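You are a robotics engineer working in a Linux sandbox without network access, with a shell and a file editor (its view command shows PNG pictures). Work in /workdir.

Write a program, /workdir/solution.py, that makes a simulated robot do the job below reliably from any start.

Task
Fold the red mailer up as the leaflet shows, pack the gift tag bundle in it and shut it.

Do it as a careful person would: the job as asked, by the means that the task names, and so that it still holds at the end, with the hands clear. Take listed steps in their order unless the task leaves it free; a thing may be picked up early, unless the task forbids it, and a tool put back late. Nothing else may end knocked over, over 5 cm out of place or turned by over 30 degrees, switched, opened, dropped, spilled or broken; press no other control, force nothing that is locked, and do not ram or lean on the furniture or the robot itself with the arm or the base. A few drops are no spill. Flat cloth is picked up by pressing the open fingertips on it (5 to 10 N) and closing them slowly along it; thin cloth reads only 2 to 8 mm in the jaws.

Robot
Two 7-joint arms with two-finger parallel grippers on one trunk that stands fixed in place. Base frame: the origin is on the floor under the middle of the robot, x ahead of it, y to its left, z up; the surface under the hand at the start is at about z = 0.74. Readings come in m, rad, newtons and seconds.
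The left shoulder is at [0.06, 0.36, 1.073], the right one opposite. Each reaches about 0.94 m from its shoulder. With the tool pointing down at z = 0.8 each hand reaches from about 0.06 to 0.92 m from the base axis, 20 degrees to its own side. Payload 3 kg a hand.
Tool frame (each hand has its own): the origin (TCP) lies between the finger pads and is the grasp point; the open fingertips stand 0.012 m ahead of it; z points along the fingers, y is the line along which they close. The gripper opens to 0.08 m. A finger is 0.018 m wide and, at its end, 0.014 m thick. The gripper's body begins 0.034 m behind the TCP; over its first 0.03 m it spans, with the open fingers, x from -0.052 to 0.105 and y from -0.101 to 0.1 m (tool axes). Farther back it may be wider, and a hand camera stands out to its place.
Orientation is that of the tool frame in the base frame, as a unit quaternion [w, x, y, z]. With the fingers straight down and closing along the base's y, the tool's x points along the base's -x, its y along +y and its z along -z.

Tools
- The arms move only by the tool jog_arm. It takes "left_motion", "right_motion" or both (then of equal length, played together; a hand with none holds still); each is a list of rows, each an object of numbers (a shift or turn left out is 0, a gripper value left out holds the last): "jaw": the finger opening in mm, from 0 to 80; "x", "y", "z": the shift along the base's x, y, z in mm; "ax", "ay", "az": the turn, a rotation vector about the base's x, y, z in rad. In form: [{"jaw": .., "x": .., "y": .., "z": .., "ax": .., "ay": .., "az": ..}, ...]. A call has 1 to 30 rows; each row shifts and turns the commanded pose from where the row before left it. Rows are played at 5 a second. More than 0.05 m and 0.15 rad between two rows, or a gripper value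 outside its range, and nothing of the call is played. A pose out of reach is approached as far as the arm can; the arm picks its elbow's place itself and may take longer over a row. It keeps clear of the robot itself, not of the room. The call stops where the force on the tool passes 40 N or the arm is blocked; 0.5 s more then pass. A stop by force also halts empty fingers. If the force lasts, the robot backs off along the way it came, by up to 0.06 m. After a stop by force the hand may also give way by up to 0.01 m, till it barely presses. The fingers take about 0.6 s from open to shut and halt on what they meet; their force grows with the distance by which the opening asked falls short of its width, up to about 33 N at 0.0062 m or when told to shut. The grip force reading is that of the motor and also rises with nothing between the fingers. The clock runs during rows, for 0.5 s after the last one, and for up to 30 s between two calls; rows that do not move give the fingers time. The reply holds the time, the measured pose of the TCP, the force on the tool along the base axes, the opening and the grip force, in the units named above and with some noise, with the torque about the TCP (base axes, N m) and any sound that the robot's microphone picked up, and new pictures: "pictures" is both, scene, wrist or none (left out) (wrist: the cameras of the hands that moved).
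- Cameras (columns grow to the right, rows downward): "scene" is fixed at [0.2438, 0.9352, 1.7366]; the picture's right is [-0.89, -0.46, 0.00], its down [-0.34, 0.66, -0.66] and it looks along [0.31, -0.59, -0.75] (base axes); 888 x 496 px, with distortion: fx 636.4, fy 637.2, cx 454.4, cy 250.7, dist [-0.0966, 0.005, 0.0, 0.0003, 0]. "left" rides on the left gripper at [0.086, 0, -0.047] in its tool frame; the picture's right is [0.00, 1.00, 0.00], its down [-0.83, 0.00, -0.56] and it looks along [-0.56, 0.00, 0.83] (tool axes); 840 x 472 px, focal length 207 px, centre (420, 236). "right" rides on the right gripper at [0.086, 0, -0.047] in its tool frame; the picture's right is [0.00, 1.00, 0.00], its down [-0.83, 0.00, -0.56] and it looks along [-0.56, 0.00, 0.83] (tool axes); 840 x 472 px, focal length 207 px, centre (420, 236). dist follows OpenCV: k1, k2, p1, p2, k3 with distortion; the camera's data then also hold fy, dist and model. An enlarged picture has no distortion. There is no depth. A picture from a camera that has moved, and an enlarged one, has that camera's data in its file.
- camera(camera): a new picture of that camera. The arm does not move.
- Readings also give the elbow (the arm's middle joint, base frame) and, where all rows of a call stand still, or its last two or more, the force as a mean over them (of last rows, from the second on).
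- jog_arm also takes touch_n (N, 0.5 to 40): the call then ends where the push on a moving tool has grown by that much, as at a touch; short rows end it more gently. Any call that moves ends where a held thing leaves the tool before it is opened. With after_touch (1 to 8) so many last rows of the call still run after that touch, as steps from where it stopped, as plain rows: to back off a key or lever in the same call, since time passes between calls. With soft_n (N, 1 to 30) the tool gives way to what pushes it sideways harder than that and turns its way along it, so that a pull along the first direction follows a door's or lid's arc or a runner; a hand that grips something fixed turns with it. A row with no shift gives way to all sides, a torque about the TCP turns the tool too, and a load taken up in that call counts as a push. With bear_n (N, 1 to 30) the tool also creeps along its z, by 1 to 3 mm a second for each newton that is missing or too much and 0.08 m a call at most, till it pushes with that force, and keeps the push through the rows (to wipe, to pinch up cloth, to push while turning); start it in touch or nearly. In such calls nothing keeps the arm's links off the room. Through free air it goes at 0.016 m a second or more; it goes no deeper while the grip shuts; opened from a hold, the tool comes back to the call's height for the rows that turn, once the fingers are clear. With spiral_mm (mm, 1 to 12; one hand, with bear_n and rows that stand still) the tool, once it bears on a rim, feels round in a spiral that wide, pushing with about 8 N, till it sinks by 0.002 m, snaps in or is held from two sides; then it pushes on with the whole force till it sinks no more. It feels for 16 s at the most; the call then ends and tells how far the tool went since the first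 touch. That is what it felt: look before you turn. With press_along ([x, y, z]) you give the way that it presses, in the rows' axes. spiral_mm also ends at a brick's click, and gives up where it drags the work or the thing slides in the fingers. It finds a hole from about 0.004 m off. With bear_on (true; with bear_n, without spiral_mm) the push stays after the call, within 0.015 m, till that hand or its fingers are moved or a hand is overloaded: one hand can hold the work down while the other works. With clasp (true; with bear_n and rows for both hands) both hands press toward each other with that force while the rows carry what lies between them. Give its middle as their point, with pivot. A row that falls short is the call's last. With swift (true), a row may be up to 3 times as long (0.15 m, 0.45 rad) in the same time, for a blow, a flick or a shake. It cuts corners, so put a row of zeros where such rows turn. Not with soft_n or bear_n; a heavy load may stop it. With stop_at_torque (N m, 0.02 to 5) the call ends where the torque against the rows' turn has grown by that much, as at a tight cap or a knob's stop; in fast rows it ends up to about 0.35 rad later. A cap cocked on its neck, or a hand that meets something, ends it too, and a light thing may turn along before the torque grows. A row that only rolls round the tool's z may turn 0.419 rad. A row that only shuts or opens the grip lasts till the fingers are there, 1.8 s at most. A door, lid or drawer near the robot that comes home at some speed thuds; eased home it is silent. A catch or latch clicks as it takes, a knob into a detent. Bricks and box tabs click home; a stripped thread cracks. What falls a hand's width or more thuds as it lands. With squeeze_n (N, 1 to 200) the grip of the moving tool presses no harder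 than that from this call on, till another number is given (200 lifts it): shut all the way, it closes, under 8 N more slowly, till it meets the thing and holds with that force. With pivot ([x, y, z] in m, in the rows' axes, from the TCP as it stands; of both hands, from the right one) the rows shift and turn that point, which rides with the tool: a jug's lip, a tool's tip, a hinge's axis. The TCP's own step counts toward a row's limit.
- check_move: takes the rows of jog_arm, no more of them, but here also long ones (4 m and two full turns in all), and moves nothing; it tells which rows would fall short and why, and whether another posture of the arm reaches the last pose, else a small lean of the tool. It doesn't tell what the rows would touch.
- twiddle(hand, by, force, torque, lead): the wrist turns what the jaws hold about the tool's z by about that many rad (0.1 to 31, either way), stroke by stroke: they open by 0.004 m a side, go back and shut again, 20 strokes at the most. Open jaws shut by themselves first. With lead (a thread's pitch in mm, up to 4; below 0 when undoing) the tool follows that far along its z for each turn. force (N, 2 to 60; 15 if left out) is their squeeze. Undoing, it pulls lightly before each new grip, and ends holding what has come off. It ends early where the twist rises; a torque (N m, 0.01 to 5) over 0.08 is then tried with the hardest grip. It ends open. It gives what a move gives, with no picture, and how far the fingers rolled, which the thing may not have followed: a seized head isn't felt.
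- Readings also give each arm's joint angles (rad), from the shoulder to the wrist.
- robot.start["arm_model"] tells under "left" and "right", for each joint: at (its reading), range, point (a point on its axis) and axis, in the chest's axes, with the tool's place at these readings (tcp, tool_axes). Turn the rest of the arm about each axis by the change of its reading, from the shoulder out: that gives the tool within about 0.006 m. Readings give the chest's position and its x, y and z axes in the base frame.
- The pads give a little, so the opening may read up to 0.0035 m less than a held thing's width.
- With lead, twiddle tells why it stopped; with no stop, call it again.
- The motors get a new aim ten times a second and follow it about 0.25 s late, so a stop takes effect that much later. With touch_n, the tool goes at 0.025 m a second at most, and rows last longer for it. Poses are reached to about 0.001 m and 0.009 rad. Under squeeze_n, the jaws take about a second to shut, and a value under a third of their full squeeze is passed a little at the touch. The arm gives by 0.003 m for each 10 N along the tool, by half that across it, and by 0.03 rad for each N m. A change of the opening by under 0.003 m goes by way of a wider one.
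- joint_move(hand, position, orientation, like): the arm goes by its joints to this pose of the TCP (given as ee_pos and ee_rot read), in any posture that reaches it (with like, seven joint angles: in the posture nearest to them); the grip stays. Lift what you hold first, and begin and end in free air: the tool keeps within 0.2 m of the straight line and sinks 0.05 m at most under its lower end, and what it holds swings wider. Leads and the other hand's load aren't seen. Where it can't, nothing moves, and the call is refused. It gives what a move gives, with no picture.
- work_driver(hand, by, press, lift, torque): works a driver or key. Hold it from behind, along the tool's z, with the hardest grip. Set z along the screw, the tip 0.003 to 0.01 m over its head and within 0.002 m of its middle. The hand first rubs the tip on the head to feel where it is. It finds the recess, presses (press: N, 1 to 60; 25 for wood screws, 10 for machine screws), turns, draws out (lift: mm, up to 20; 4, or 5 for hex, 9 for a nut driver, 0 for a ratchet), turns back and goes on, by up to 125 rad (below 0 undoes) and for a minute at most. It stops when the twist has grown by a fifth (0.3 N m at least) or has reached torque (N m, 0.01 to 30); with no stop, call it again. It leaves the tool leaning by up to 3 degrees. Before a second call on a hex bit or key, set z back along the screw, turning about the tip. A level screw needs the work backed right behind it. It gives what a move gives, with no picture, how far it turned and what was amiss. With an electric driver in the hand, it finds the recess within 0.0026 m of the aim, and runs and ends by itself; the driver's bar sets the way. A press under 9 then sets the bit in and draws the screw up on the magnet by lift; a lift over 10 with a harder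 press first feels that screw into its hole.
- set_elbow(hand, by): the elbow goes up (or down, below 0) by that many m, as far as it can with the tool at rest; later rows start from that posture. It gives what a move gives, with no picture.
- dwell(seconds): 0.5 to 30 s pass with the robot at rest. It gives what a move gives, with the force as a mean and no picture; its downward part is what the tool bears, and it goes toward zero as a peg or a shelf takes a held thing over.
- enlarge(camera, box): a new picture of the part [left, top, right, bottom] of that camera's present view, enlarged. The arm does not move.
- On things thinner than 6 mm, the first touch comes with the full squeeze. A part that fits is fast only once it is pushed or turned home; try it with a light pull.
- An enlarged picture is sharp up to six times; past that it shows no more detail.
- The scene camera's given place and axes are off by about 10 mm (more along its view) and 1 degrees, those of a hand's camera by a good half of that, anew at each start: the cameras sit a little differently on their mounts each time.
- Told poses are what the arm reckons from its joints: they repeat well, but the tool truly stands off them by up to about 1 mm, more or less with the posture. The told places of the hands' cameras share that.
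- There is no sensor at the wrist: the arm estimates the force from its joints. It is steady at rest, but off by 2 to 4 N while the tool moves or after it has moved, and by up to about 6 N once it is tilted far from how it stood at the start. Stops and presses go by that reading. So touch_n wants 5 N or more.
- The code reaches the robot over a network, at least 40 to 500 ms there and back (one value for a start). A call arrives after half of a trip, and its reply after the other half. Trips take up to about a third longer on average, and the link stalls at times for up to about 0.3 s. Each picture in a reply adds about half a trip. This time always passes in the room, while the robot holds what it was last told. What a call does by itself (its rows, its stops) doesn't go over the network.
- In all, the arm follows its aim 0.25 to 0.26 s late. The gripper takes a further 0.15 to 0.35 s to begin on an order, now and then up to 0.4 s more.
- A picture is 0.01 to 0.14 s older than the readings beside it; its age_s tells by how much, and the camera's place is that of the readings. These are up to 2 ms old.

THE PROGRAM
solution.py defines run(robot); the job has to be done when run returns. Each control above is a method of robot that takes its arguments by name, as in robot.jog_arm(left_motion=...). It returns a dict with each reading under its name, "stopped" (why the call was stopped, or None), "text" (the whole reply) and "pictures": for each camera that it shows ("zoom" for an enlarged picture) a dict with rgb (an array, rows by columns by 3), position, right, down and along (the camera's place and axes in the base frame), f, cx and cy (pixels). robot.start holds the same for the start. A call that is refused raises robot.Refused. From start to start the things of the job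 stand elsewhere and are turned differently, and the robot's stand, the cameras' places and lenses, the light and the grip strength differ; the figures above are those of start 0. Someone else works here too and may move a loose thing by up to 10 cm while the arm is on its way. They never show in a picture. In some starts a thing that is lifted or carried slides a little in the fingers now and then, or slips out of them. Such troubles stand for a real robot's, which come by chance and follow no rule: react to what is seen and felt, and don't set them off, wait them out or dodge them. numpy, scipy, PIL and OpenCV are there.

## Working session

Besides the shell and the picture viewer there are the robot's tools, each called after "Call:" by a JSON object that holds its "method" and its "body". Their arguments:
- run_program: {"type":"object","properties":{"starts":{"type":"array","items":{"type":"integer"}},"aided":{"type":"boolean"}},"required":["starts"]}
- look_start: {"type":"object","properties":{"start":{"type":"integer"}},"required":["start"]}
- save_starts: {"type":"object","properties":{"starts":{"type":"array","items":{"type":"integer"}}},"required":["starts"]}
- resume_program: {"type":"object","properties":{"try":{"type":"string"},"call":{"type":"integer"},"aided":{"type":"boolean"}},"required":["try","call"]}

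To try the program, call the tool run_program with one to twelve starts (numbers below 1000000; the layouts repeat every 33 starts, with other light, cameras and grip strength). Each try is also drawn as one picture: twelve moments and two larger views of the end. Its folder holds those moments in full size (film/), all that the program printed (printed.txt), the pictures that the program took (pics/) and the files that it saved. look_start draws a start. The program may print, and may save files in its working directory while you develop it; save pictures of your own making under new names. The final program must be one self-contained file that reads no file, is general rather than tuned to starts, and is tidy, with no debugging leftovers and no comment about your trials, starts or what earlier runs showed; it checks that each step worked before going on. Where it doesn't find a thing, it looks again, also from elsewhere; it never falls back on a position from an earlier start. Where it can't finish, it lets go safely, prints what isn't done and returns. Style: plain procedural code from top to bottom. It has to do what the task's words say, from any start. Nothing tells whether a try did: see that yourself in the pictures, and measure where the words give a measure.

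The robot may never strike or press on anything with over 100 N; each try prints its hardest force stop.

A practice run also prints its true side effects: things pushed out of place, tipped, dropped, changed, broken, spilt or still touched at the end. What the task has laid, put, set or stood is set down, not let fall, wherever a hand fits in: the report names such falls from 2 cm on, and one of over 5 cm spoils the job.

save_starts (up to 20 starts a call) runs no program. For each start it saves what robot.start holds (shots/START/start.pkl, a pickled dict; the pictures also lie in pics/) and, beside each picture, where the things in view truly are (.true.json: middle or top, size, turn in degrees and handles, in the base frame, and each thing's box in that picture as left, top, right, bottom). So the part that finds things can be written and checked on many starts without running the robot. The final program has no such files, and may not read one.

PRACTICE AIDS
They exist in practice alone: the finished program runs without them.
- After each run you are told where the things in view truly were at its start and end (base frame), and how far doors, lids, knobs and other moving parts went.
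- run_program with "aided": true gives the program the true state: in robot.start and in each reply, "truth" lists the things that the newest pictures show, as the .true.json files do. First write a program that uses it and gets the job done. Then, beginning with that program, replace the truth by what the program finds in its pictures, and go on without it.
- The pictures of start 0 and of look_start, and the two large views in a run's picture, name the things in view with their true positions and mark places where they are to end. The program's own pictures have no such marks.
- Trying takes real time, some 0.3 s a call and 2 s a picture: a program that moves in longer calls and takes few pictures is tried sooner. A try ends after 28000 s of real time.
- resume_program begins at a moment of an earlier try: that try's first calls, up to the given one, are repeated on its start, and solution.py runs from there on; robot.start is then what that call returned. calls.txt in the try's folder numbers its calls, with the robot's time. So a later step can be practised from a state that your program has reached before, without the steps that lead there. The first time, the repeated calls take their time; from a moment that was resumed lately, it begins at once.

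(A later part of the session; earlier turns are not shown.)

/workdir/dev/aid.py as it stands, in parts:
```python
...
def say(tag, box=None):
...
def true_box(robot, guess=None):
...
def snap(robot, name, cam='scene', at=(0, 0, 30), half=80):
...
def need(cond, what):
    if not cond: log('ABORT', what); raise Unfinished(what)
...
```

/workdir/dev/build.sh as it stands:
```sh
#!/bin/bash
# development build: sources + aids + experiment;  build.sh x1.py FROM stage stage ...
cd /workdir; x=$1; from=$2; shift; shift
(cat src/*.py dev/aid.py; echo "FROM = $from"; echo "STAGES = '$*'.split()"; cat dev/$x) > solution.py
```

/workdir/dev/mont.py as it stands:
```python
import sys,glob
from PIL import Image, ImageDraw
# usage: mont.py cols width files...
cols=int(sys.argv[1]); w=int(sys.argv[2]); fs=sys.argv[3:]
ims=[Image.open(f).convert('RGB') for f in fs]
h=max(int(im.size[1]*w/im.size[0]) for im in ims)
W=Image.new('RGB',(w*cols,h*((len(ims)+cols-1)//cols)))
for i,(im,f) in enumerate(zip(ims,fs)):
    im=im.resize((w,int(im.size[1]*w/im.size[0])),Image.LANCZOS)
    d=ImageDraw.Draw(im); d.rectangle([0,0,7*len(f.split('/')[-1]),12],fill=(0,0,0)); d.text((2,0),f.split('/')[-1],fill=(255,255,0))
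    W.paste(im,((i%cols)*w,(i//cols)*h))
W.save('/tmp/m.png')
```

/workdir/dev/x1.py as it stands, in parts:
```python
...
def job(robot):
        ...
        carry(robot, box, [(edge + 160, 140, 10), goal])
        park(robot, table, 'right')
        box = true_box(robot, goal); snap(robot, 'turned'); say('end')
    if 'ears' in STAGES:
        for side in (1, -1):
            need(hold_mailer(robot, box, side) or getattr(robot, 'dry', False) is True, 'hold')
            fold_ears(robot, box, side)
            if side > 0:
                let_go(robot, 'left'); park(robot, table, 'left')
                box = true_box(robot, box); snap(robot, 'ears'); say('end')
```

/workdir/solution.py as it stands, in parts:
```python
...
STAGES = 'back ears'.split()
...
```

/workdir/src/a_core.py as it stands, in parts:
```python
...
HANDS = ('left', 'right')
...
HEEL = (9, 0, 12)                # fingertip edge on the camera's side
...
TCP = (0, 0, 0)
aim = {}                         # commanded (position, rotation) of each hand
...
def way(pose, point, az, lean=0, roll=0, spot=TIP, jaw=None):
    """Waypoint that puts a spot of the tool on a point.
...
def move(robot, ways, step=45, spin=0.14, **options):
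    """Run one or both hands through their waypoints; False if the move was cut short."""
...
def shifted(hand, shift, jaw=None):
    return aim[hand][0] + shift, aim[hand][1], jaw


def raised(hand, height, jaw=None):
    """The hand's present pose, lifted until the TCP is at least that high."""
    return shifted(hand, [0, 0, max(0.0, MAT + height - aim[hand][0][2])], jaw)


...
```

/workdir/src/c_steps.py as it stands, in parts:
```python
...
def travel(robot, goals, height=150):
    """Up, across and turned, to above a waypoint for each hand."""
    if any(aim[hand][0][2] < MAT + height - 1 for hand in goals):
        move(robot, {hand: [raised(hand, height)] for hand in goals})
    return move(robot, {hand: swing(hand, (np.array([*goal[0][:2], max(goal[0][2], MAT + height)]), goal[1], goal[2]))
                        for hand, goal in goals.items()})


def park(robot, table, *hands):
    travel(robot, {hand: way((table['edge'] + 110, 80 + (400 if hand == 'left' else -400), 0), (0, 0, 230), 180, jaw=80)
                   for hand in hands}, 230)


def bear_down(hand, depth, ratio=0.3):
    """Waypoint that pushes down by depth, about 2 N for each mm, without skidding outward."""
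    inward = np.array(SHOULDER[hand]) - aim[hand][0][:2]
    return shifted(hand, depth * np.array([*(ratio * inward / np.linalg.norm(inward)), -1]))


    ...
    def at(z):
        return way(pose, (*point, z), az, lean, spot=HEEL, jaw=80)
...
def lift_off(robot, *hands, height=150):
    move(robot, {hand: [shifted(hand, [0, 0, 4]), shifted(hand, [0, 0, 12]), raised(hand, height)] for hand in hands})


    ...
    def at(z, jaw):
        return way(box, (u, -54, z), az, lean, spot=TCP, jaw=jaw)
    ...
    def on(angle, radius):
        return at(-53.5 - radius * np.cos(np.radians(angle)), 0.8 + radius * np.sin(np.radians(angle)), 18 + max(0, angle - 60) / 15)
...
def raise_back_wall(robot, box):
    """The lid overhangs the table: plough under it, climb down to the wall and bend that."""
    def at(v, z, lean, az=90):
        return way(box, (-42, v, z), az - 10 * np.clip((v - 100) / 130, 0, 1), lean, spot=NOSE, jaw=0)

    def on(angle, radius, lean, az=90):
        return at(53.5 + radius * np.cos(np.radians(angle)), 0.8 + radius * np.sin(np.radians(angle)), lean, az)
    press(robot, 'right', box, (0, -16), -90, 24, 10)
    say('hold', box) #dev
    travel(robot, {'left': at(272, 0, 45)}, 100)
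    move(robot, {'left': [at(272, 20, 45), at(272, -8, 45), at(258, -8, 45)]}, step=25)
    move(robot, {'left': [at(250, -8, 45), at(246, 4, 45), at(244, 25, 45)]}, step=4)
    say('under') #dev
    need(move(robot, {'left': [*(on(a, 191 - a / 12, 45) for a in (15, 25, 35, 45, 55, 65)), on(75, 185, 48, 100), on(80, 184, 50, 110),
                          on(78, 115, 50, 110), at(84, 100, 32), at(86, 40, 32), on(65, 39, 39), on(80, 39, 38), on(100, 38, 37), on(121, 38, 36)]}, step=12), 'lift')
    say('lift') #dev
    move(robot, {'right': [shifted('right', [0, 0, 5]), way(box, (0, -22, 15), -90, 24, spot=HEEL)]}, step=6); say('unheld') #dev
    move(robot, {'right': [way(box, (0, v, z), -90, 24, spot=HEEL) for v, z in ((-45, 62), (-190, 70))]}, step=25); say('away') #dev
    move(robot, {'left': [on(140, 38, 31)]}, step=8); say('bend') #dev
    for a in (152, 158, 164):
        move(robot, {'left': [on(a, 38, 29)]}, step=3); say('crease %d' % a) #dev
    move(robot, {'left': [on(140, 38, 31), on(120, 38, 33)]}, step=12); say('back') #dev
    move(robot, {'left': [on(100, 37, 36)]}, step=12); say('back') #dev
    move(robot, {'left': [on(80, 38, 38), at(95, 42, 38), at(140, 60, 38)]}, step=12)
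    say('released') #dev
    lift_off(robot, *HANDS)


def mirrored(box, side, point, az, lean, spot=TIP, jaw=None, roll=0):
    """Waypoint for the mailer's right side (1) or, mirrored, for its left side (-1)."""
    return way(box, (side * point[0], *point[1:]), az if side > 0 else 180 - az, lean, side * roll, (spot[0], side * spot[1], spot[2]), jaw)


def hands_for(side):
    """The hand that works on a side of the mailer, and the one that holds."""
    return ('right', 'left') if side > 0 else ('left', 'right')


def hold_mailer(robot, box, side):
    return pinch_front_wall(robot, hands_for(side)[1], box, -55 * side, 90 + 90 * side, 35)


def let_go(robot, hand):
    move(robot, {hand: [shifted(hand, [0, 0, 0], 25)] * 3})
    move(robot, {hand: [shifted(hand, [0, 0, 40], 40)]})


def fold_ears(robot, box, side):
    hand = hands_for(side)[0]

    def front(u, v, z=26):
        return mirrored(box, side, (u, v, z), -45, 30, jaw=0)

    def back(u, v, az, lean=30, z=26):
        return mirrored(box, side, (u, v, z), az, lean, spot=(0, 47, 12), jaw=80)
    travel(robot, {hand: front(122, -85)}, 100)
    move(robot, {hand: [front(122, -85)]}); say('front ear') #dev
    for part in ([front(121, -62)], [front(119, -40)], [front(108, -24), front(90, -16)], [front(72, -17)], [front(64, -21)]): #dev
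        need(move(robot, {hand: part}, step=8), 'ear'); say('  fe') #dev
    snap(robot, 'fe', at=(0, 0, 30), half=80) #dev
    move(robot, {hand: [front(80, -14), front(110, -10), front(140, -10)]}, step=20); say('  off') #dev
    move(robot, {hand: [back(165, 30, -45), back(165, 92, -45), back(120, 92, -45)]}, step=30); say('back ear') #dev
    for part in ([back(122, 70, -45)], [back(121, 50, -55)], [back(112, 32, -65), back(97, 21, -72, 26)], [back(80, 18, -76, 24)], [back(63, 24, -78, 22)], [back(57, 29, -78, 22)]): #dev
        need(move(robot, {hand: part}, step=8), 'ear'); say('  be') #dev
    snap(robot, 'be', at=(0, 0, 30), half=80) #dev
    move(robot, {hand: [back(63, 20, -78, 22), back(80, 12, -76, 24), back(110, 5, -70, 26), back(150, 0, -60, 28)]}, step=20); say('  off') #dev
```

```bash
cd /workdir; d=$(ls -d runs/*|tail -1); echo $d; cat $d/log.txt | cut -c1-190; python dev/mont.py 3 480 $d/0*.png
```

```text
runs/028_start15
true box [496.6 171.2 24.9] 
hold #67 t=104 R[0.4 -6.4 5.5] f[-1 2 18] | fwa=79 lfe=-7 rfe=-7 [0.3 -0.3 1.0] y0 t0
under #70 t=112 L[-40.9 251.1 19.2] f[1 1 -1] w0.0 R[0.4 -6.5 5.5] f[-0 2 19] | bwa=6 fwa=79 l=5 lfe=-7 rfe=-7 [0.3 -0.3 1.0] y0 t0
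lift #72 t=122 L[-42.0 43.3 29.0] f[0 10 3] w0.0 R[0.3 -6.9 5.5] f[-1 1 18] | bwa=119 fwa=79 l=-10 lfe=-7 rfe=-7 [0.3 -0.3 1.0] y0 t0
unheld #73 t=124 L[-42.5 41.4 29.7] f[-1 5 3] w0.0 R[-0.0 -13.3 19.6] f[-1 -0 -1] | bwa=115 fwa=79 l=-6 lfe=-7 rfe=-7 tf=1 [-0.1 -3.5 1.0] y1 t0
away #74 t=126 L[-42.3 41.7 28.3] f[-0 4 1] w0.0 R[-0.3 -180.2 75.2] f[-1 -1 -1] | bwa=115 fwa=79 l=-1 lfe=-7 tf=1 [0.4 -4.8 1.0] y1 t0
bend #75 t=128 L[-42.0 32.9 20.3] f[0 1 1] w0.0 R[-0.2 -180.7 75.0] f[-1 -1 -2] | bwa=65 fwa=79 lfe=-7 rfe=-7 tf=1 [5.6 -76.7 1.0] y8 t0
crease 152 #76 t=129 L[-42.2 28.1 14.1] f[0 2 -1] w0.0 R[-0.3 -180.6 74.7] f[-1 0 -1] | bwa=64 fwa=79 lfe=-7 rfe=-7 tf=1 [6.7 -81.6 1.0] y10 t0
crease 158 #77 t=130 L[-41.4 26.0 10.4] f[0 2 -0] w0.0 R[-0.3 -180.5 74.7] f[-1 -0 -1] | bwa=64 fwa=79 lfe=-7 rfe=-7 tf=1 [7.1 -82.9 1.0] y10 t0
crease 164 #78 t=131 L[-41.6 24.8 6.9] f[1 3 1] w0.0 R[-0.3 -180.5 74.7] f[-1 -1 -1] | bwa=63 fwa=79 lfe=-7 rfe=-7 tf=1 [6.7 -83.8 1.0] y10 t0
back #79 t=132 L[-41.9 42.8 29.0] f[0 1 0] w0.0 R[-0.1 -180.7 74.6] f[-1 -1 -0] | bwa=59 fwa=79 lfe=-7 rfe=-7 tf=1 [6.7 -83.8 1.0] y10 t0
back #80 t=133 L[-42.5 54.8 31.7] f[-0 -0 2] w0.0 R[-0.1 -180.7 74.6] f[-1 0 1] | bwa=59 fwa=79 lfe=-7 rfe=-7 tf=1 [6.7 -83.8 1.0] y10 t0
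released #81 t=136 L[-41.5 147.1 54.0] f[1 1 -1] w0.0 R[-0.3 -180.8 74.6] f[-1 -1 0] | bwa=59 fwa=79 lfe=-7 rfe=-7 tf=1 [6.7 -83.8 1.0] y10 t0
true box [538.4 98.0 34.8] off [41.8 -73.2 9.9]
pinched #90 t=150 L[186.1 335.8 229.5] f[0 1 0] R[35.0 -52.7 25.2] f[1 -1 -1] w1.8 | bwa=55 fwa=90 lfe=-7 rfe=-7 [1.1 0.5 1.0] y0 t0
carried #91 t=155 L[-410.1 -140.4 229.6] f[-1 -1 0] R[33.7 -54.2 26.4] f[1 1 -0] w1.8 | bwa=55 fwa=90 lfe=-7 rfe=-7 [0.0 0.0 2.0] y0 t1
true box [639.3 70.3 -90.3] off [-0.7 0.3 -0.3]
end #97 t=162 L[-409.1 -142.3 229.5] f[-0 -0 0] | lfe=-7 rfe=-7 [0.3 -0.3 1.0] y0 t0
pinched #100 t=170 L[-49.1 -54.7 27.4] f[-0 0 2] w1.8 | bwa=54 fwa=90 lfe=-7 rfe=-7 [-0.7 -1.3 1.0] y-1 t0
front ear #102 t=174 L[-49.0 -54.9 27.5] f[-1 -1 2] w1.8 R[121.2 -85.6 26.2] f[2 -1 -1] w0.0 | bwa=54 fwa=90 lfe=-7 rfe=-7 [-0.7 -1.3 1.0] y-1 t0
  fe #103 t=175 L[-49.0 -54.6 27.4] f[-1 -1 2] w1.8 R[120.0 -62.8 26.4] f[2 -1 -2] w0.0 | bwa=54 fwa=90 lfe=-7 rfe=11 [-0.7 -1.3 1.0] y0 t0
  fe #104 t=176 L[-49.1 -54.6 27.5] f[-1 0 2] w1.8 R[117.6 -40.2 26.9] f[2 -1 -2] w0.0 | bwa=54 fwa=89 lfe=-7 rfe=38 [-0.7 -0.3 1.0] y0 t0
  fe #105 t=178 L[-49.1 -54.8 27.5] f[-1 -2 2] w1.8 R[89.3 -16.3 26.8] f[2 -1 -1] w0.0 | bwa=54 fwa=89 lfe=-7 rfe=105 [-0.7 -1.3 1.0] y0 t0
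  fe #106 t=179 L[-49.4 -54.3 27.3] f[-2 -3 0] w1.8 R[71.0 -16.9 27.8] f[3 2 1] w0.0 | bwa=54 fwa=90 lfe=-7 rfe=150 [-0.7 -1.3 1.0] y-1 t0
  fe #107 t=180 L[-48.9 -54.6 27.3] f[-2 -3 0] w1.8 R[63.8 -21.3 27.0] f[4 2 -0] w0.0 | bwa=54 fwa=90 lfe=-7 rfe=172 [0.3 -1.3 1.0] y-1 t0
  off #109 t=182 L[-48.9 -54.1 27.4] f[-1 -1 0] w1.8 R[138.3 -10.8 27.2] f[0 -0 -1] w0.0 | bwa=54 fwa=90 lfe=-7 rfe=90 [0.3 -0.3 1.0] y-1 t0
back ear #110 t=185 L[-48.8 -54.1 27.5] f[-1 -0 -1] w1.8 R[151.8 125.0 27.1] f[2 0 -1] | bwa=54 fwa=89 lfe=-7 rfe=90 [0.3 -0.3 1.0] y-1 t0
  be #111 t=186 L[-49.1 -54.3 27.5] f[-3 -1 -2] w1.8 R[154.5 102.8 27.0] f[3 2 -1] | bwa=72 fwa=90 lfe=-7 rbe=13 rfe=90 [0.3 -1.3 1.0] y-1 t0
  be #112 t=188 L[-48.8 -54.2 27.4] f[-2 -0 -0] w1.8 R[159.0 76.9 26.7] f[3 1 0] | bwa=83 fwa=90 lfe=-7 rbe=32 rfe=90 [0.3 -1.3 1.0] y-1 t0
  be #113 t=190 L[-48.9 -54.1 27.5] f[-2 -0 0] w1.8 R[141.2 35.7 26.4] f[2 1 -2] | bwa=79 fwa=90 lfe=-7 rbe=85 rfe=90 [0.3 -0.3 1.0] y-1 t0
  be #114 t=191 L[-48.9 -54.1 27.5] f[-3 0 1] w1.8 R[125.1 29.2 26.8] f[2 1 -1] | bwa=71 fwa=90 lfe=-7 rbe=111 rfe=90 [0.3 -0.3 1.0] y-1 t0
  be #115 t=192 L[-48.9 -54.1 27.5] f[-3 0 1] w1.8 R[107.8 33.2 27.3] f[1 0 -2] | bwa=61 fwa=89 lfe=-7 rbe=132 rfe=90 [-0.7 -0.3 1.0] y0 t0
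  be #116 t=193 L[-48.7 -54.1 27.5] f[-3 1 0] w1.8 R[102.0 38.0 26.8] f[1 -0 0] | bwa=57 fwa=89 lfe=-7 rbe=140 rfe=90 [0.3 -0.3 1.0] y0 t0
  off #118 t=196 L[-48.6 -54.1 27.4] f[-1 -0 0] w1.8 R[189.9 23.8 26.8] f[2 1 -1] | bwa=56 fwa=90 lfe=-7 rbe=73 rfe=84 [0.3 -0.3 1.0] y-1 t0
true box [638.8 70.4 -90.6] off [-0.5 0.1 -0.3]
end #124 t=204 R[189.7 24.5 26.4] f[1 1 -2] | bwa=56 fwa=79 lfe=-7 rbe=73 rfe=84 tf=1 [0.4 0.2 1.0] y-0 t0
pinched #128 t=212 R[46.8 -54.7 27.9] f[1 -1 0] w1.8 | bwa=54 fwa=90 lfe=-7 rbe=73 rfe=84 [1.4 -0.8 1.0] y-0 t0
front ear #130 t=215 L[-122.0 -84.5 25.9] f[-2 -1 1] w0.0 R[46.9 -54.9 27.9] f[2 -0 0] w1.8 | bwa=54 fwa=90 lfe=-7 rbe=73 rfe=84 [1.4 -0.8 1.0] y-0 t0
  fe #131 t=216 L[-121.5 -62.0 25.6] f[-3 -2 0] w0.0 R[46.8 -54.6 27.9] f[1 1 -1] w1.8 | bwa=54 fwa=90 lfe=10 rbe=73 rfe=84 [1.4 -0.8 1.0] y-0 t0
  fe #132 t=218 L[-119.4 -39.2 25.5] f[-3 -1 1] w0.0 R[46.9 -54.6 27.9] f[2 -1 0] w1.8 | bwa=54 fwa=90 lfe=36 rbe=73 rfe=84 [1.4 -0.8 1.0] y-0 t0
  fe #133 t=220 L[-90.1 -15.7 25.8] f[-2 -2 1] w0.0 R[46.9 -54.9 27.9] f[2 -0 -1] w1.8 | bwa=54 fwa=90 lfe=103 rbe=73 rfe=84 [1.4 -0.8 1.0] y-0 t0
  fe #134 t=221 L[-73.2 -16.7 26.9] f[-4 0 4] w0.0 R[48.1 -54.7 28.2] f[5 -1 2] w1.8 | bwa=54 fwa=90 lfe=148 rbe=73 rfe=84 [2.4 -0.8 1.0] y-0 t0
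  fe #135 t=222 L[-64.3 -20.0 27.1] f[-5 2 5] w0.0 R[47.3 -55.0 27.9] f[3 -2 1] w1.8 | bwa=54 fwa=90 lfe=171 rbe=73 rfe=84 [1.4 -1.8 1.0] y1 t0
  off #137 t=224 L[-140.5 -10.1 25.6] f[1 -1 1] w0.0 R[46.6 -54.6 28.1] f[3 -0 1] w1.8 | bwa=54 fwa=90 lfe=90 rbe=73 rfe=84 [1.4 -0.8 1.0] y-0 t0
back ear #138 t=226 L[-154.7 127.0 26.5] f[-2 0 -0] R[46.5 -54.7 28.1] f[1 -0 -0] w1.8 | bwa=54 fwa=90 lfe=90 rbe=73 rfe=84 [0.4 -0.8 1.0] y-0 t0
  be #139 t=228 L[-156.2 104.0 26.2] f[-2 1 2] R[46.8 -54.9 28.1] f[3 -2 -0] w1.8 | bwa=69 fwa=90 lbe=13 lfe=90 rbe=73 rfe=84 [0.4 -1.8 1.0] y-0 t0
  be #140 t=229 L[-160.6 77.6 25.4] f[-3 1 2] R[46.7 -54.8 28.1] f[2 -3 -0] w1.8 | bwa=83 fwa=90 lbe=30 lfe=90 rbe=73 rfe=84 [0.4 -1.8 1.0] y-0 t0
  be #141 t=231 L[-141.8 36.6 25.6] f[-4 1 0] R[46.8 -54.8 28.1] f[0 -2 -1] w1.8 | bwa=81 fwa=90 lbe=82 lfe=90 rbe=73 rfe=84 [1.4 -1.8 1.0] y-0 t0
  be #142 t=232 L[-127.0 30.7 25.6] f[-4 -2 1] R[46.7 -54.5 28.1] f[2 -2 -2] w1.8 | bwa=72 fwa=90 lbe=108 lfe=90 rbe=73 rfe=84 [1.4 -0.8 1.0] y-0 t0
  be #143 t=234 L[-108.6 34.4 25.6] f[-3 -1 1] R[46.6 -54.6 28.1] f[1 -0 -0] w1.8 | bwa=63 fwa=90 lbe=133 lfe=90 rbe=73 rfe=84 [0.4 -0.8 1.0] y-0 t0
  be #144 t=235 L[-103.7 40.0 26.0] f[-3 -2 1] R[46.6 -54.6 28.1] f[2 -0 -0] w1.8 | bwa=56 fwa=90 lbe=140 lfe=90 rbe=73 rfe=84 [1.4 -0.8 1.0] y-0 t0
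  off #146 t=237 L[-190.1 24.0 26.2] f[-0 -1 1] R[46.8 -54.6 28.1] f[2 -0 1] w1.8 | bwa=56 fwa=90 lbe=73 lfe=90 rbe=73 rfe=84 [1.4 -0.8 1.0] y-0 t0
```

```bash
cd /workdir; python - <<'E'
s=open('src/c_steps.py').read()
i=s.index("    need(move(robot, {'left': [*(on(a, 191")
j=s.index("def mirrored")
s=s[:i]+'''    need(move(robot, {'left': [*(on(a, 191 - a / 12, 45) for a in (15, 25, 35, 45, 55, 65)), on(75, 185, 48, 100), on(80, 184, 50, 110),
                          on(78, 115, 50, 110), at(84, 100, 32), at(86, 40, 32), on(65, 39, 39), on(80, 39, 38), on(100, 38, 37), on(125, 38, 36)]}, step=12), 'lift')
    say('lift') #dev

    def fence(v, z):
        return way(box, (0, v, z), -90, 24, spot=HEEL)
    move(robot, {'right': [shifted('right', [0, 0, 5]), fence(-22, 15), fence(-38, 38)]}, step=10); say('fence') #dev
    move(robot, {'left': [on(143, 38, 31)]}, step=6); say('bend') #dev
    move(robot, {'right': [fence(-50, 60), fence(-102, 60), fence(-102, 8), fence(-82, 6)]}, step=20); say('backstop') #dev
    for a in (158, 166, 172, 176):
        move(robot, {'left': [on(a, 38, 28)]}, step=3); say('crease %d' % a) #dev
    snap(robot, 'crease', at=(0, 0, 50), half=110) #dev
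    move(robot, {'left': [on(160, 38, 29), on(140, 38, 31), on(120, 38, 33)]}, step=12); say('back') #dev
    move(robot, {'left': [on(100, 38, 36)]}, step=12); say('back') #dev
    move(robot, {'left': [on(80, 39, 38), at(95, 42, 38), at(140, 60, 38)]}, step=12)
    say('released') #dev
    move(robot, {'right': [fence(-110, 12)]})
    lift_off(robot, *HANDS)


'''+s[j:]
s=s.replace("90 + 90 * side, 35)","90 + 90 * side, 31)")
s=s.replace("[front(108, -24), front(90, -16)], [front(72, -17)], [front(64, -21)]): #dev","[front(108, -24), front(90, -16)], [front(73, -17)]): #dev")
i=s.index("    travel(robot, {hand: front(122, -85)}, 100)")
s=s[:i]+'''    travel(robot, {hand: front(122, -85)}, 100)
    move(robot, {hand: [front(122, -85)]})
    need(move(robot, {hand: [front(121, -62), front(119, -40), front(108, -24), front(90, -16), front(73, -17)]}, step=10), 'ear'); say('front ear') #dev
    move(robot, {hand: [front(90, -14), front(115, -14), front(140, -10), back(165, 30, -45), back(165, 92, -45), back(120, 92, -45)]}, step=30)
    need(move(robot, {hand: [back(122, 70, -45), back(121, 50, -55), back(112, 32, -65), back(97, 21, -72, 26), back(80, 18, -76, 24), back(63, 24, -78, 22), back(57, 29, -78, 22)]}, step=10), 'ear'); say('back ear') #dev
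    move(robot, {hand: [back(63, 22, -78, 22), back(80, 17, -76, 24), back(110, 17, -70, 26), back(150, 5, -60, 28), back(160, 0, -60, 28, 70)]}, step=20); say('  off') #dev


def roll_side_wall(robot, box, side):
    """Lift the mailer to get under the side flap, swing that up, then over and into its slots."""
    hand, holder = hands_for(side)

    def under(u, z, v=-43, az=0, lean=30, jaw=0):
        return mirrored(box, side, (u, v, z), az, lean, spot=(0, jaw / 2 + 7, 12), jaw=jaw)

    def over(u, z, jaw=46):
        return under(u, z, 0, -90, 10, jaw)
    move(robot, {holder: [shifted(holder, [0, 0, 38])]}, step=15); say('lifted') #dev
    travel(robot, {hand: under(225, 18)}, 70)
    move(robot, {hand: [under(225, 18, -36), under(191, 18, -36)]}, step=25); say('under') #dev
    snap(robot, 'under', at=(100 * side, 0, 30), half=80) #dev
    move(robot, {holder: [shifted(holder, [0, 0, -38])]}, step=8); say('lowered') #dev
    move(robot, {holder: [bear_down(holder, 4)]}, step=4); say('pressed') #dev
    for part in ([under(187, 30, -36)], [under(180, 45, -36)], [under(168, 60, -34, -25, 26)], [under(152, 73, -28, -55, 20)], [under(132, 83, -18, -80, 14, 20)], [under(112, 88, -8, -90, 10, 46)],
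                 [over(94, 88)], [over(80, 86)], [over(66, 78)], [over(55, 66)], [over(50, 54)], [over(48, 42)], [over(48, 34)]): #dev
        need(move(robot, {hand: part}, step=8), 'side'); say('  side') #dev
    snap(robot, 'over', at=(60 * side, 0, 30), half=60) #dev
    for jaw, z in ((34, 32), (24, 27), (14, 23), (0, 22)):
        move(robot, {hand: [mirrored(box, side, (min(83.4, 89 - jaw / 2), 0, z), -90, 10, jaw=jaw)] * 2}, step=4); say('  hem') #dev
    move(robot, {hand: [shifted(hand, [0, 0, 0], 30)] * 3}); say('  open') #dev
    move(robot, {hand: [raised(hand, 100)]}); say('  up') #dev
    snap(robot, 'hemmed', at=(60 * side, 0, 30), half=60) #dev
    move(robot, {holder: [bear_down(holder, -4)]})
'''
s=s.replace("under(225, 18, -36), under(191, 18, -36)","under(225, 18, -36), under(191, 18, -36)")
open('src/c_steps.py','w').write(s)
s=open('dev/x1.py').read()
s+='''    if 'side1' in STAGES:
        if 'ears' not in STAGES: aim['right'] = mirrored(box, -1, (55, -54, 37), 180, 31, TCP)[:2]
        roll_side_wall(robot, box, -1)
        let_go(robot, 'right'); park(robot, table, 'right')
        box = true_box(robot, box); say('end')
    if 'side2' in STAGES:
        park(robot, table, 'right')
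        need(hold_mailer(robot, box, 1) or getattr(robot, 'dry', False) is True, 'hold')
        roll_side_wall(robot, box, 1)
        let_go(robot, 'left'); park(robot, table, 'left', 'right')
        box = true_box(robot, box); snap(robot, 'sides'); say('end')
'''
s=s.replace("let_go(robot, 'left'); park(robot, table, 'left')\n","let_go(robot, 'left'); park(robot, table, 'left', 'right')\n")
open('dev/x1.py','w').write(s)
E
dev/build.sh x1.py 62 back ears side1; python -c "
import sys; sys.path.insert(0,'dev'); import dry
dry.go(390,(496.6,171.2,24.9))"
```

```text
---- 390 (496.6, 171.2, 24.9)
!! hold: arms=0(body/grip)
!! under: arms=0(body/l6) table=6(l body/table)
!! lift: arms=17(wrist/wrist) joint=0.09(l j4)
!! fence: arms=16(wrist/wrist)
!! bend: arms=8(wrist/wrist)
!! backstop: arms=17(wrist/wrist)
!! crease 176: table=7(l cam/table)
!! pinched: joint=0.08(l j4)
!!   side: arms=15(body/block)
!!   side: arms=10(body/block)
!!   side: arms=9(body/block)
!!   hem: arms=5(body/block)
!!   hem: arms=6(body/block)
!!   hem: arms=9(body/block)
!!   hem: arms=13(body/block)
!!   open: arms=13(body/block)
!! end: arms=12(body/block)
t=159
```

```bash
cd /workdir; python - <<'E'
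s=open('src/c_steps.py').read()
s=s.replace("fence(-38, 38)","fence(-44, 44)")
s=s.replace("under(225, 18, -36), under(191, 18, -36)","under(225, 18), under(191, 18)").replace("v=-43, az=0","v=-50, az=0")
s=s.replace("[under(187, 30, -36)], [under(180, 45, -36)], [under(168, 60, -34, -25, 26)], [under(152, 73, -28, -55, 20)], [under(132, 83, -18, -80, 14, 20)], [under(112, 88, -8, -90, 10, 46)]",
 "[under(187, 30)], [under(180, 45)], [under(168, 60, -46, -25, 26)], [under(152, 73, -36, -55, 20)], [under(132, 83, -20, -80, 14, 20)], [under(112, 88, -5, -90, 8, 46)]")
s=s.replace("return under(u, z, 0, -90, 10, jaw)","return under(u, z, 5, -90, 8, jaw)").replace("89 - jaw / 2), 0, z), -90, 10,","89 - jaw / 2), 5, z), -90, 8,")
s=s.replace("-55 * side","-58 * side")
open('src/c_steps.py','w').write(s)
E
sed -i 's/(55, -54, 37), 180/(-58, -54, 37), 180/' dev/x1.py
dev/build.sh x1.py 62 back ears side1; python -c "
import sys; sys.path.insert(0,'dev'); import dry
dry.go(390,(496.6,171.2,24.9))"
```

```text
---- 390 (496.6, 171.2, 24.9)
!! hold: arms=0(body/grip)
!! under: arms=0(body/l6) table=6(l body/table)
!! lift: arms=17(wrist/wrist) joint=0.09(l j4)
!! fence: arms=16(wrist/wrist)
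!! bend: arms=15(wrist/wrist)
!! crease 176: table=7(l cam/table)
!! pinched: joint=0.08(l j4)
!!   side: arms=17(body/block)
!!   side: arms=16(body/block)
!!   hem: arms=13(body/block)
!!   hem: arms=14(body/block)
!!   hem: arms=16(body/block)
!! end: arms=17(body/block)
t=159
```

Call:
{"method": "resume_program", "body": {"try": "022_start15", "call": 62, "aided": true}}

```text
start 15: the program ran to its end; ended at 265 s after 97 calls; force stops 3, the hardest at 43 N; side effects: none; picture: runs/029_start15/film.png
truly, at the start (base frame, m): red mailer middle [0.595, 0.052, 0.741], turned -17.0 degrees; gift tag bundle middle [0.664, -0.204, 0.751], turned 82.0 degrees; red mailer inside top [0.596, 0.056, 0.742], turned -17.0 degrees; red mailer lid middle [0.64, 0.201, 0.741], turned to -0.0 degrees (shut 90.0, open 0.0); red mailer back wall middle [0.618, 0.127, 0.741], turned to -0.0 degrees (shut 90.0, open 0.0); red mailer left lid wing middle [0.549, 0.231, 0.741], turned to 0.0 degrees (shut 90.0, open 0.0); red mailer left back ear middle [0.515, 0.156, 0.741], turned to 0.0 degrees (shut 90.0, open 0.0); red mailer tuck flap middle [0.662, 0.272, 0.741], turned to -0.0 degrees (shut 90.0, open 0.0); red mailer right lid wing middle [0.733, 0.175, 0.741], turned to 0.0 degrees (shut 90.0, open 0.0); red mailer right back ear middle [0.719, 0.094, 0.741], turned to 0.0 degrees (shut 90.0, open 0.0); red mailer left outer wall middle [0.489, 0.084, 0.741], turned to -0.0 degrees (shut 90.0, open 0.0); red mailer left wall top middle [0.463, 0.092, 0.741], turned to 0.0 degrees (shut 90.0, open 0.0); red mailer left inner wall middle [0.437, 0.1, 0.741], turned to 0.0 degrees (shut 90.0, open 0.0); red mailer right outer wall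 middle [0.701, 0.02, 0.741], turned to -0.0 degrees (shut 90.0, open 0.0); red mailer front wall middle [0.572, -0.023, 0.741], turned to 0.0 degrees (shut 90.0, open 0.0); red mailer right wall top middle [0.727, 0.012, 0.741], turned to 0.0 degrees (shut 90.0, open 0.0)
truly, at the end (base frame, m): red mailer middle [0.655, 0.064, 0.741], turned -95.0 degrees; gift tag bundle middle [0.664, -0.204, 0.751], turned 82.0 degrees; red mailer inside top [0.659, 0.064, 0.742], turned -95.0 degrees; red mailer left inner wall middle [0.664, 0.177, 0.799], turned to 36.7 degrees (shut 90.0, open 0.0); red mailer left front ear middle [0.627, 0.154, 0.768], turned to 80.8 degrees (shut 90.0, open 0.0); red mailer left wall top middle [0.665, 0.189, 0.775], turned to 42.9 degrees (shut 90.0, open 0.0); red mailer left outer wall middle [0.664, 0.169, 0.757], turned to 39.8 degrees (shut 90.0, open 0.0); red mailer left back ear middle [0.702, 0.15, 0.77], turned to 77.0 degrees (shut 90.0, open 0.0); red mailer left lid wing middle [0.758, 0.152, 0.836], turned to 0.3 degrees (shut 90.0, open 0.0); red mailer front wall middle [0.597, 0.069, 0.765], turned to 79.4 degrees (shut 90.0, open 0.0); red mailer back wall middle [0.716, 0.059, 0.765], turned to 71.4 degrees (shut 90.0, open 0.0); red mailer lid middle [0.75, 0.057, 0.834], turned to -10.6 degrees (shut 90.0, open 0.0); red mailer tuck flap middle [0.786, 0.053, 0.899], turned to -1.1 degrees (shut 90.0, open 0.0); red mailer right front ear middle [0.612, -0.022, 0.768], turned to 75.3 degrees (shut 90.0, open 0.0); red mailer right back ear middle [0.687, -0.028, 0.77], turned to 74.6 degrees (shut 90.0, open 0.0); red mailer right lid wing middle [0.743, -0.039, 0.836], turned to 0.1 degrees (shut 90.0, open 0.0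)
truly, parts that move: red mailer lid turns from 90 (shut) to 0 (open) degrees: -0 at the start, -28.5 to 7.2 on the way, -10.6 at the end; red mailer back wall turns from 90 (shut) to 0 (open) degrees: -0 at the start, -0 to 152.1 on the way, 71.4 at the end; red mailer left lid wing turns from 90 (shut) to 0 (open) degrees: 0 at the start, 0 to 0.4 on the way, 0.3 at the end; red mailer left back ear turns from 90 (shut) to 0 (open) degrees: 0 at the start, -23.2 to 151.1 on the way, 77 at the end; red mailer tuck flap turns from 90 (shut) to 0 (open) degrees: -0 at the start, -1.2 to 1.3 on the way, -1.1 at the end; red mailer right lid wing turns from 90 (shut) to 0 (open) degrees: 0 at the start, 0 to 0.1 on the way, 0.1 at the end; red mailer right back ear turns from 90 (shut) to 0 (open) degrees: 0 at the start, -9.3 to 147.8 on the way, 74.6 at the end; red mailer left outer wall turns from 90 (shut) to 0 (open) degrees: -0 at the start, -0.2 to 81.1 on the way, 39.8 at the end
```

```bash
cd /workdir; d=$(ls -d runs/*|tail -1); echo $d; cat $d/log.txt | cut -c1-210; python dev/mont.py 3 480 $d/0*.png
```

```text
runs/029_start15
true box [496.6 171.2 24.9] 
hold #67 t=104 R[0.8 -6.7 5.5] f[-1 0 19] | fwa=79 lfe=-7 rfe=-7 [0.3 -0.3 1.0] y0 t0
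under #70 t=112 L[-41.3 251.2 19.3] f[1 1 -1] w0.0 R[0.7 -6.8 5.4] f[-0 0 18] | bwa=6 fwa=79 l=5 lfe=-7 rfe=-7 [0.3 -0.3 1.0] y0 t0
lift #72 t=122 L[-42.0 42.1 28.0] f[-1 11 4] w0.0 R[0.7 -7.1 5.4] f[-1 -0 20] | bwa=121 fwa=79 l=-15 lfe=-7 rfe=-7 [0.3 -0.3 1.0] y0 t0
fence #73 t=124 L[-42.1 38.9 27.7] f[-1 5 3] w0.0 R[0.1 -34.4 47.8] f[-1 -1 -1] | bwa=118 fwa=79 l=-5 lfe=-7 rfe=-7 [0.4 -4.8 1.0] y1 t0
bend #74 t=125 L[-41.6 30.8 21.8] f[1 5 9] w0.0 R[0.2 -34.7 47.7] f[-1 -1 -2] | bwa=134 fwa=79 l=-28 lfe=-7 rfe=-7 [0.9 -6.1 1.0] y1 t0
backstop #75 t=128 L[-41.8 30.7 19.7] f[-0 2 3] w0.0 R[0.3 -73.0 10.2] f[-1 -1 -1] | bwa=137 fwa=79 l=-10 lfe=-7 rfe=-7 [0.9 -6.1 1.0] y1 t0
crease 158 #76 t=129 L[-41.8 27.6 15.4] f[-0 6 16] w0.0 R[0.2 -73.1 10.4] f[-1 -1 -1] | bwa=146 fwa=79 l=-18 lbe=-6 lfe=-7 rfe=-7 tf=-1 [0.9 -6.1 1.0] y2 t0
crease 166 #77 t=130 L[-41.6 26.3 13.3] f[-2 7 24] w0.0 R[0.1 -73.1 10.4] f[-0 -2 -1] | bwa=150 fwa=79 l=-24 lbe=-16 lfe=-7 rfe=-7 tf=-1 [0.9 -6.1 1.0] y2 t0
crease 172 #78 t=131 L[-41.5 25.5 12.5] f[-4 7 34] w0.0 R[0.0 -73.2 10.6] f[0 -2 -2] | bwa=152 fwa=79 l=-27 lbe=-23 lfe=-7 rfe=-7 tf=-1 [0.5 -7.1 1.0] y2 t0
STOPPED stopped in row 1 (left hand): the force on the tool passed i
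crease 176 #79 t=132 L[-41.7 26.0 13.9] f[-2 4 8] R[0.6 -73.6 10.0] f[-0 -1 -1] | bwa=149 fwa=80 l=-23 lbe=-23 lfe=-7 rfe=-7 tf=-1 [2.3 -7.9 1.0] y1 t0
back #82 t=135 L[-41.5 41.6 26.3] f[-1 2 -0] R[0.4 -73.1 10.1] f[-1 -1 -1] | bwa=114 fwa=84 l=-10 lbe=-9 lfe=-7 rbe=-9 rfe=-7 tf=-1 [-1.3 -6.2 2.0] y3 t1
back #83 t=136 L[-41.5 53.4 31.2] f[1 1 -1] R[0.4 -73.0 10.2] f[-0 -2 0] | bwa=97 fwa=81 l=-10 lbe=-9 lfe=-7 rbe=-9 rfe=-7 tf=-1 [-1.3 -6.2 1.0] y3 t0
released #84 t=138 L[-41.6 146.5 52.4] f[2 -2 0] R[0.5 -73.1 10.1] f[-2 -1 -0] | bwa=84 fwa=79 l=-10 lbe=-9 lfe=-7 rfe=-7 tf=-1 [-0.9 -5.3 1.0] y3 t0
true box [497.6 165.6 27.3] off [1.0 -5.6 2.4]
pinched #93 t=153 L[146.3 277.7 227.5] f[1 0 1] R[34.2 -53.7 25.2] f[-0 -0 -0] w1.8 | bwa=79 fwa=90 l=-10 lbe=-9 lfe=-7 rbe=-9 rfe=-7 [0.5 0.2 1.0] y-0 t0
carried #94 t=158 L[-409.6 -139.9 227.5] f[-1 -0 0] R[35.2 -53.5 26.0] f[1 0 -1] w1.8 | bwa=79 fwa=90 l=-10 lbe=-9 lfe=-7 rbe=-9 rfe=-7 [2.0 -0.0 1.0] y0 t0
true box [639.7 69.0 -90.3] off [-0.3 -1.0 -0.3]
end #100 t=165 L[-409.7 -141.7 227.5] f[-3 1 1] R[389.9 -138.1 229.6] f[0 1 -0] | lfe=-7 rfe=-7 [-0.0 0.3 1.0] y0 t0
pinched #103 t=172 L[-51.3 -52.6 23.6] f[-2 -1 1] w1.8 R[389.7 -138.2 229.7] f[1 -0 0] | bwa=77 fwa=90 l=-10 lbe=-9 lfe=-7 rbe=-9 rfe=-7 [-0.0 1.3 1.0] y0 t0
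front ear #106 t=179 L[-55.6 -52.0 23.9] f[-9 -2 1] w1.8 R[77.2 -16.1 26.2] f[11 1 -1] w0.0 | bwa=77 fwa=90 lbe=-9 lfe=-7 rbe=-9 rfe=119 [-5.0 1.3 1.0] y0 t0
back ear #108 t=186 L[-51.2 -52.7 24.2] f[-4 0 -2] w1.8 R[102.8 37.5 26.0] f[3 2 -2] | bwa=84 fwa=90 lbe=-9 lfe=-7 rbe=148 rfe=76 [-0.0 1.3 1.0] y0 t0
  off #109 t=189 L[-51.1 -52.6 24.1] f[-2 2 1] w1.8 R[200.3 22.8 69.9] f[2 1 -2] | bwa=80 fwa=90 lbe=-9 lfe=-7 rbe=76 rfe=76 [-0.0 0.3 1.0] y0 t0
true box [640.0 68.9 -90.0] off [0.3 -0.1 0.3]
end #117 t=196 L[-411.4 -139.5 226.8] f[-0 -1 -0] R[387.6 -141.2 229.7] f[1 0 -1] | lfe=-7 rbe=76 rfe=76 [-0.1 0.0 1.0] y0 t0
pinched #120 t=206 L[-410.8 -139.6 227.2] f[-1 -0 0] R[50.6 -55.3 26.0] f[1 -0 -2] w1.8 | bwa=78 fwa=90 l=-10 lbe=-9 lfe=-7 rbe=75 rfe=76 [-0.1 -2.0 1.0] y0 t0
front ear #123 t=212 L[-73.7 -16.7 23.5] f[-3 -1 1] w0.0 R[50.2 -55.3 26.4] f[3 -3 -1] w1.8 | bwa=78 fwa=90 lbe=-9 lfe=160 rbe=75 rfe=76 [-1.1 -2.0 1.0] y0 t0
back ear #125 t=219 L[-103.0 39.9 23.2] f[-2 -2 0] R[50.5 -54.4 27.0] f[1 0 -1] w1.8 | bwa=82 fwa=90 lbe=151 lfe=81 rbe=75 rfe=76 [-0.1 -1.0 1.0] y0 t0
  off #126 t=222 L[-201.2 23.3 67.1] f[-3 1 0] R[50.5 -54.5 26.8] f[1 -1 0] w1.8 | bwa=80 fwa=90 lbe=77 lfe=81 rbe=75 rfe=76 [-0.1 -1.0 1.0] y0 t0
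lifted #127 t=223 L[-201.3 23.4 66.8] f[-2 1 0] R[50.2 -54.8 64.6] f[1 -0 -2] w1.8 | bwa=77 fwa=69 lbe=77 lfe=81 rbe=75 rfe=76 [-0.1 -5.0 20.0] y0 t21
under #129 t=227 L[-192.1 -42.3 15.3] f[-4 -0 0] w0.0 R[51.1 -54.7 64.7] f[3 -1 -1] w1.8 | bwa=76 fwa=69 lbe=77 lfe=81 rbe=75 rfe=76 [-0.1 -5.0 20.0] y0 t21
lowered #131 t=229 L[-191.9 -42.2 15.0] f[-2 -2 2] w0.0 R[50.6 -54.2 26.5] f[2 -1 -1] w1.8 | bwa=75 fwa=90 lbe=77 lfe=81 liwa=4 lowa=9 lwat=5 rbe=75 rfe=76 [-0.1 -1.0 1.0] y0 t0
pressed #132 t=230 L[-192.3 -42.2 15.2] f[-2 -1 1] w0.0 R[50.6 -54.5 26.0] f[1 -1 5] w1.8 | bwa=75 fwa=90 lbe=77 lfe=81 liwa=4 lowa=9 lwat=5 rbe=75 rfe=76 [-0.1 -1.0 1.0] y0 t0
  side #133 t=231 L[-187.8 -42.2 27.0] f[-4 1 -1] w0.0 R[50.7 -54.5 26.0] f[1 -1 5] w1.8 | bwa=75 fwa=90 lbe=77 lfe=81 liwa=8 lowa=13 lwat=8 rbe=75 rfe=76 [-0.1 -1.0 1.0] y0 t0
  side #134 t=232 L[-181.6 -42.3 41.8] f[-4 -1 -1] w0.0 R[50.7 -54.6 26.0] f[1 -2 5] w1.8 | bwa=75 fwa=90 lbe=77 lfe=81 liwa=10 lowa=18 lwat=11 rbe=75 rfe=76 [-0.1 -1.0 1.0] y0 t0
  side #135 t=234 L[-171.9 -38.8 57.7] f[-2 -2 -0] w0.0 R[51.1 -54.1 26.0] f[1 1 6] w1.8 | bwa=75 fwa=89 lbe=77 lfe=82 liwa=14 lowa=25 lwat=16 rbe=75 rfe=76 [1.9 1.0 1.0] y-1 t0
  side #136 t=236 L[-158.7 -32.7 69.4] f[-3 -5 2] w0.0 R[51.8 -53.0 26.2] f[-0 4 5] w2.1 | bwa=75 fwa=88 lbe=77 lfe=83 liwa=13 lowa=33 lwat=23 rbe=75 rfe=76 [4.9 5.0 1.0] y-4 t0
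  side #137 t=237 L[-150.4 -18.2 79.0] f[-2 -8 1] R[52.2 -51.3 26.4] f[1 6 5] w3.5 | bwa=75 fwa=88 lbe=77 lfe=84 liwa=11 lowa=41 lwat=28 rbe=75 rfe=76 [10.9 12.0 1.0] y-10 t0
  side #138 t=238 L[-143.8 -6.7 83.8] f[-4 -8 1] R[53.2 -50.3 27.0] f[2 7 5] w5.3 | bwa=75 fwa=87 lbe=77 lfe=84 liwa=13 lowa=46 lwat=34 rbe=75 rfe=76 [17.9 17.0 2.0] y-15 t1
  side #139 t=239 L[-126.9 3.0 84.2] f[-6 -11 2] R[53.8 -49.8 26.8] f[2 8 4] w6.6 | bwa=75 fwa=85 lbe=77 lfe=82 liwa=13 lowa=49 lwat=43 rbe=75 rfe=76 [22.9 21.0 2.0] y-18 t1
  side #140 t=240 L[-112.5 2.7 82.1] f[-6 -9 1] R[53.7 -49.7 27.1] f[3 8 5] w7.3 | bwa=75 fwa=82 lbe=77 lfe=82 liwa=13 lowa=53 lwat=54 rbe=75 rfe=76 [24.9 23.0 2.0] y-19 t1
  side #141 t=242 L[-99.0 3.0 74.1] f[-7 -10 3] R[54.1 -49.3 27.3] f[3 8 5] w8.4 | bwa=75 fwa=79 lbe=77 lfe=81 liwa=12 lowa=53 lwat=69 rbe=75 rfe=76 [26.9 26.0 2.0] y-21 t1
  side #142 t=243 L[-87.2 2.9 62.4] f[-8 -11 2] R[54.5 -49.3 27.3] f[4 8 5] w8.8 | bwa=75 fwa=75 lbe=77 lfe=81 liwa=11 lowa=54 lwat=86 rbe=75 rfe=76 [28.9 28.0 2.0] y-21 t1
  side #143 t=244 L[-80.9 2.7 53.3] f[-7 -13 9] R[55.1 -49.0 25.0] f[5 9 2] w9.5 | bwa=75 fwa=74 lbe=86 lfe=87 liwa=14 lowa=57 lwat=90 rbe=75 rfe=76 [30.9 30.0 1.0] y-22 t0
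  side #144 t=245 L[-77.7 3.3 44.8] f[-4 -15 16] R[54.8 -48.9 24.9] f[3 10 0] w9.5 | bwa=75 fwa=74 lbe=89 lfe=90 liwa=31 lowa=59 lwat=75 rbe=75 rfe=76 [30.9 30.0 1.0] y-22 t0
  side #145 t=246 L[-77.0 4.2 40.8] f[-4 -18 23] R[54.7 -48.9 24.9] f[3 12 0] w9.5 | bwa=75 fwa=74 lbe=90 lfe=91 liwa=47 lowa=60 lwat=61 rbe=75 rfe=76 [30.9 30.0 1.0] y-22 t0
  hem #147 t=248 L[-71.7 4.3 39.7] f[-7 -16 23] R[53.6 -49.3 24.5] f[2 11 -1] w9.8 | bwa=75 fwa=74 lbe=89 lfe=91 liwa=60 lowa=60 lwat=50 rbe=75 rfe=76 [29.9 30.0 1.0] y-22 t0
  hem #148 t=249 L[-69.4 4.8 39.2] f[4 -18 31] w25.2 R[52.6 -49.5 25.3] f[-1 11 -1] w9.8 | bwa=75 fwa=74 lbe=88 lfe=90 liwa=71 lowa=61 lwat=38 rbe=75 rfe=76 [28.9 30.0 1.0] y-22 t0
STOPPED stopped in row 3 (left hand): the force on the tool passed i
  hem #149 t=250 L[-68.1 4.7 40.6] f[-5 -9 7] R[53.2 -44.5 26.3] f[4 7 -1] w8.0 | bwa=76 fwa=74 lbe=82 lfe=97 liwa=68 lowa=58 lwat=42 rbe=75 rfe=76 [24.9 33.0 2.0] y-19 t1
STOPPED stopped in row 7 (left hand): the force on the tool passed i
  hem #150 t=252 L[-74.3 7.9 42.5] f[-3 -7 9] w3.2 R[53.8 -40.7 27.3] f[3 6 0] w6.6 | bwa=78 fwa=75 lbe=76 lfe=79 liwa=61 lowa=45 lwat=53 rbe=75 rfe=76 [23.9 34.0 2.0] y-18 t1
  open #151 t=255 L[-75.4 6.3 43.9] f[-4 -6 3] R[54.7 -39.9 28.5] f[5 6 2] w6.3 | bwa=77 fwa=74 lbe=80 lfe=84 liwa=52 lowa=56 lwat=56 rbe=75 rfe=76 [24.9 35.0 3.0] y-18 t2
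  up #152 t=256 L[-75.4 6.4 83.2] f[-4 -5 -2] R[54.5 -39.7 30.3] f[5 7 5] w5.9 | bwa=75 fwa=76 lbe=87 lfe=87 liwa=15 lowa=81 lwat=20 rbe=75 rfe=76 [23.9 33.0 3.0] y-17 t3
true box [655.0 64.4 -94.8] off [15.0 -4.6 -4.8]
end #159 t=265 L[-78.0 -13.3 85.1] f[-3 -1 2] R[394.4 -126.8 228.7] f[0 0 1] | bwa=71 fwa=79 l=-11 lbe=77 lfe=81 liwa=37 lowa=40 lwat=43 rbe=75 rfe=75 tf=-1 [0.4 0.1 1.0] y-0 t0
```

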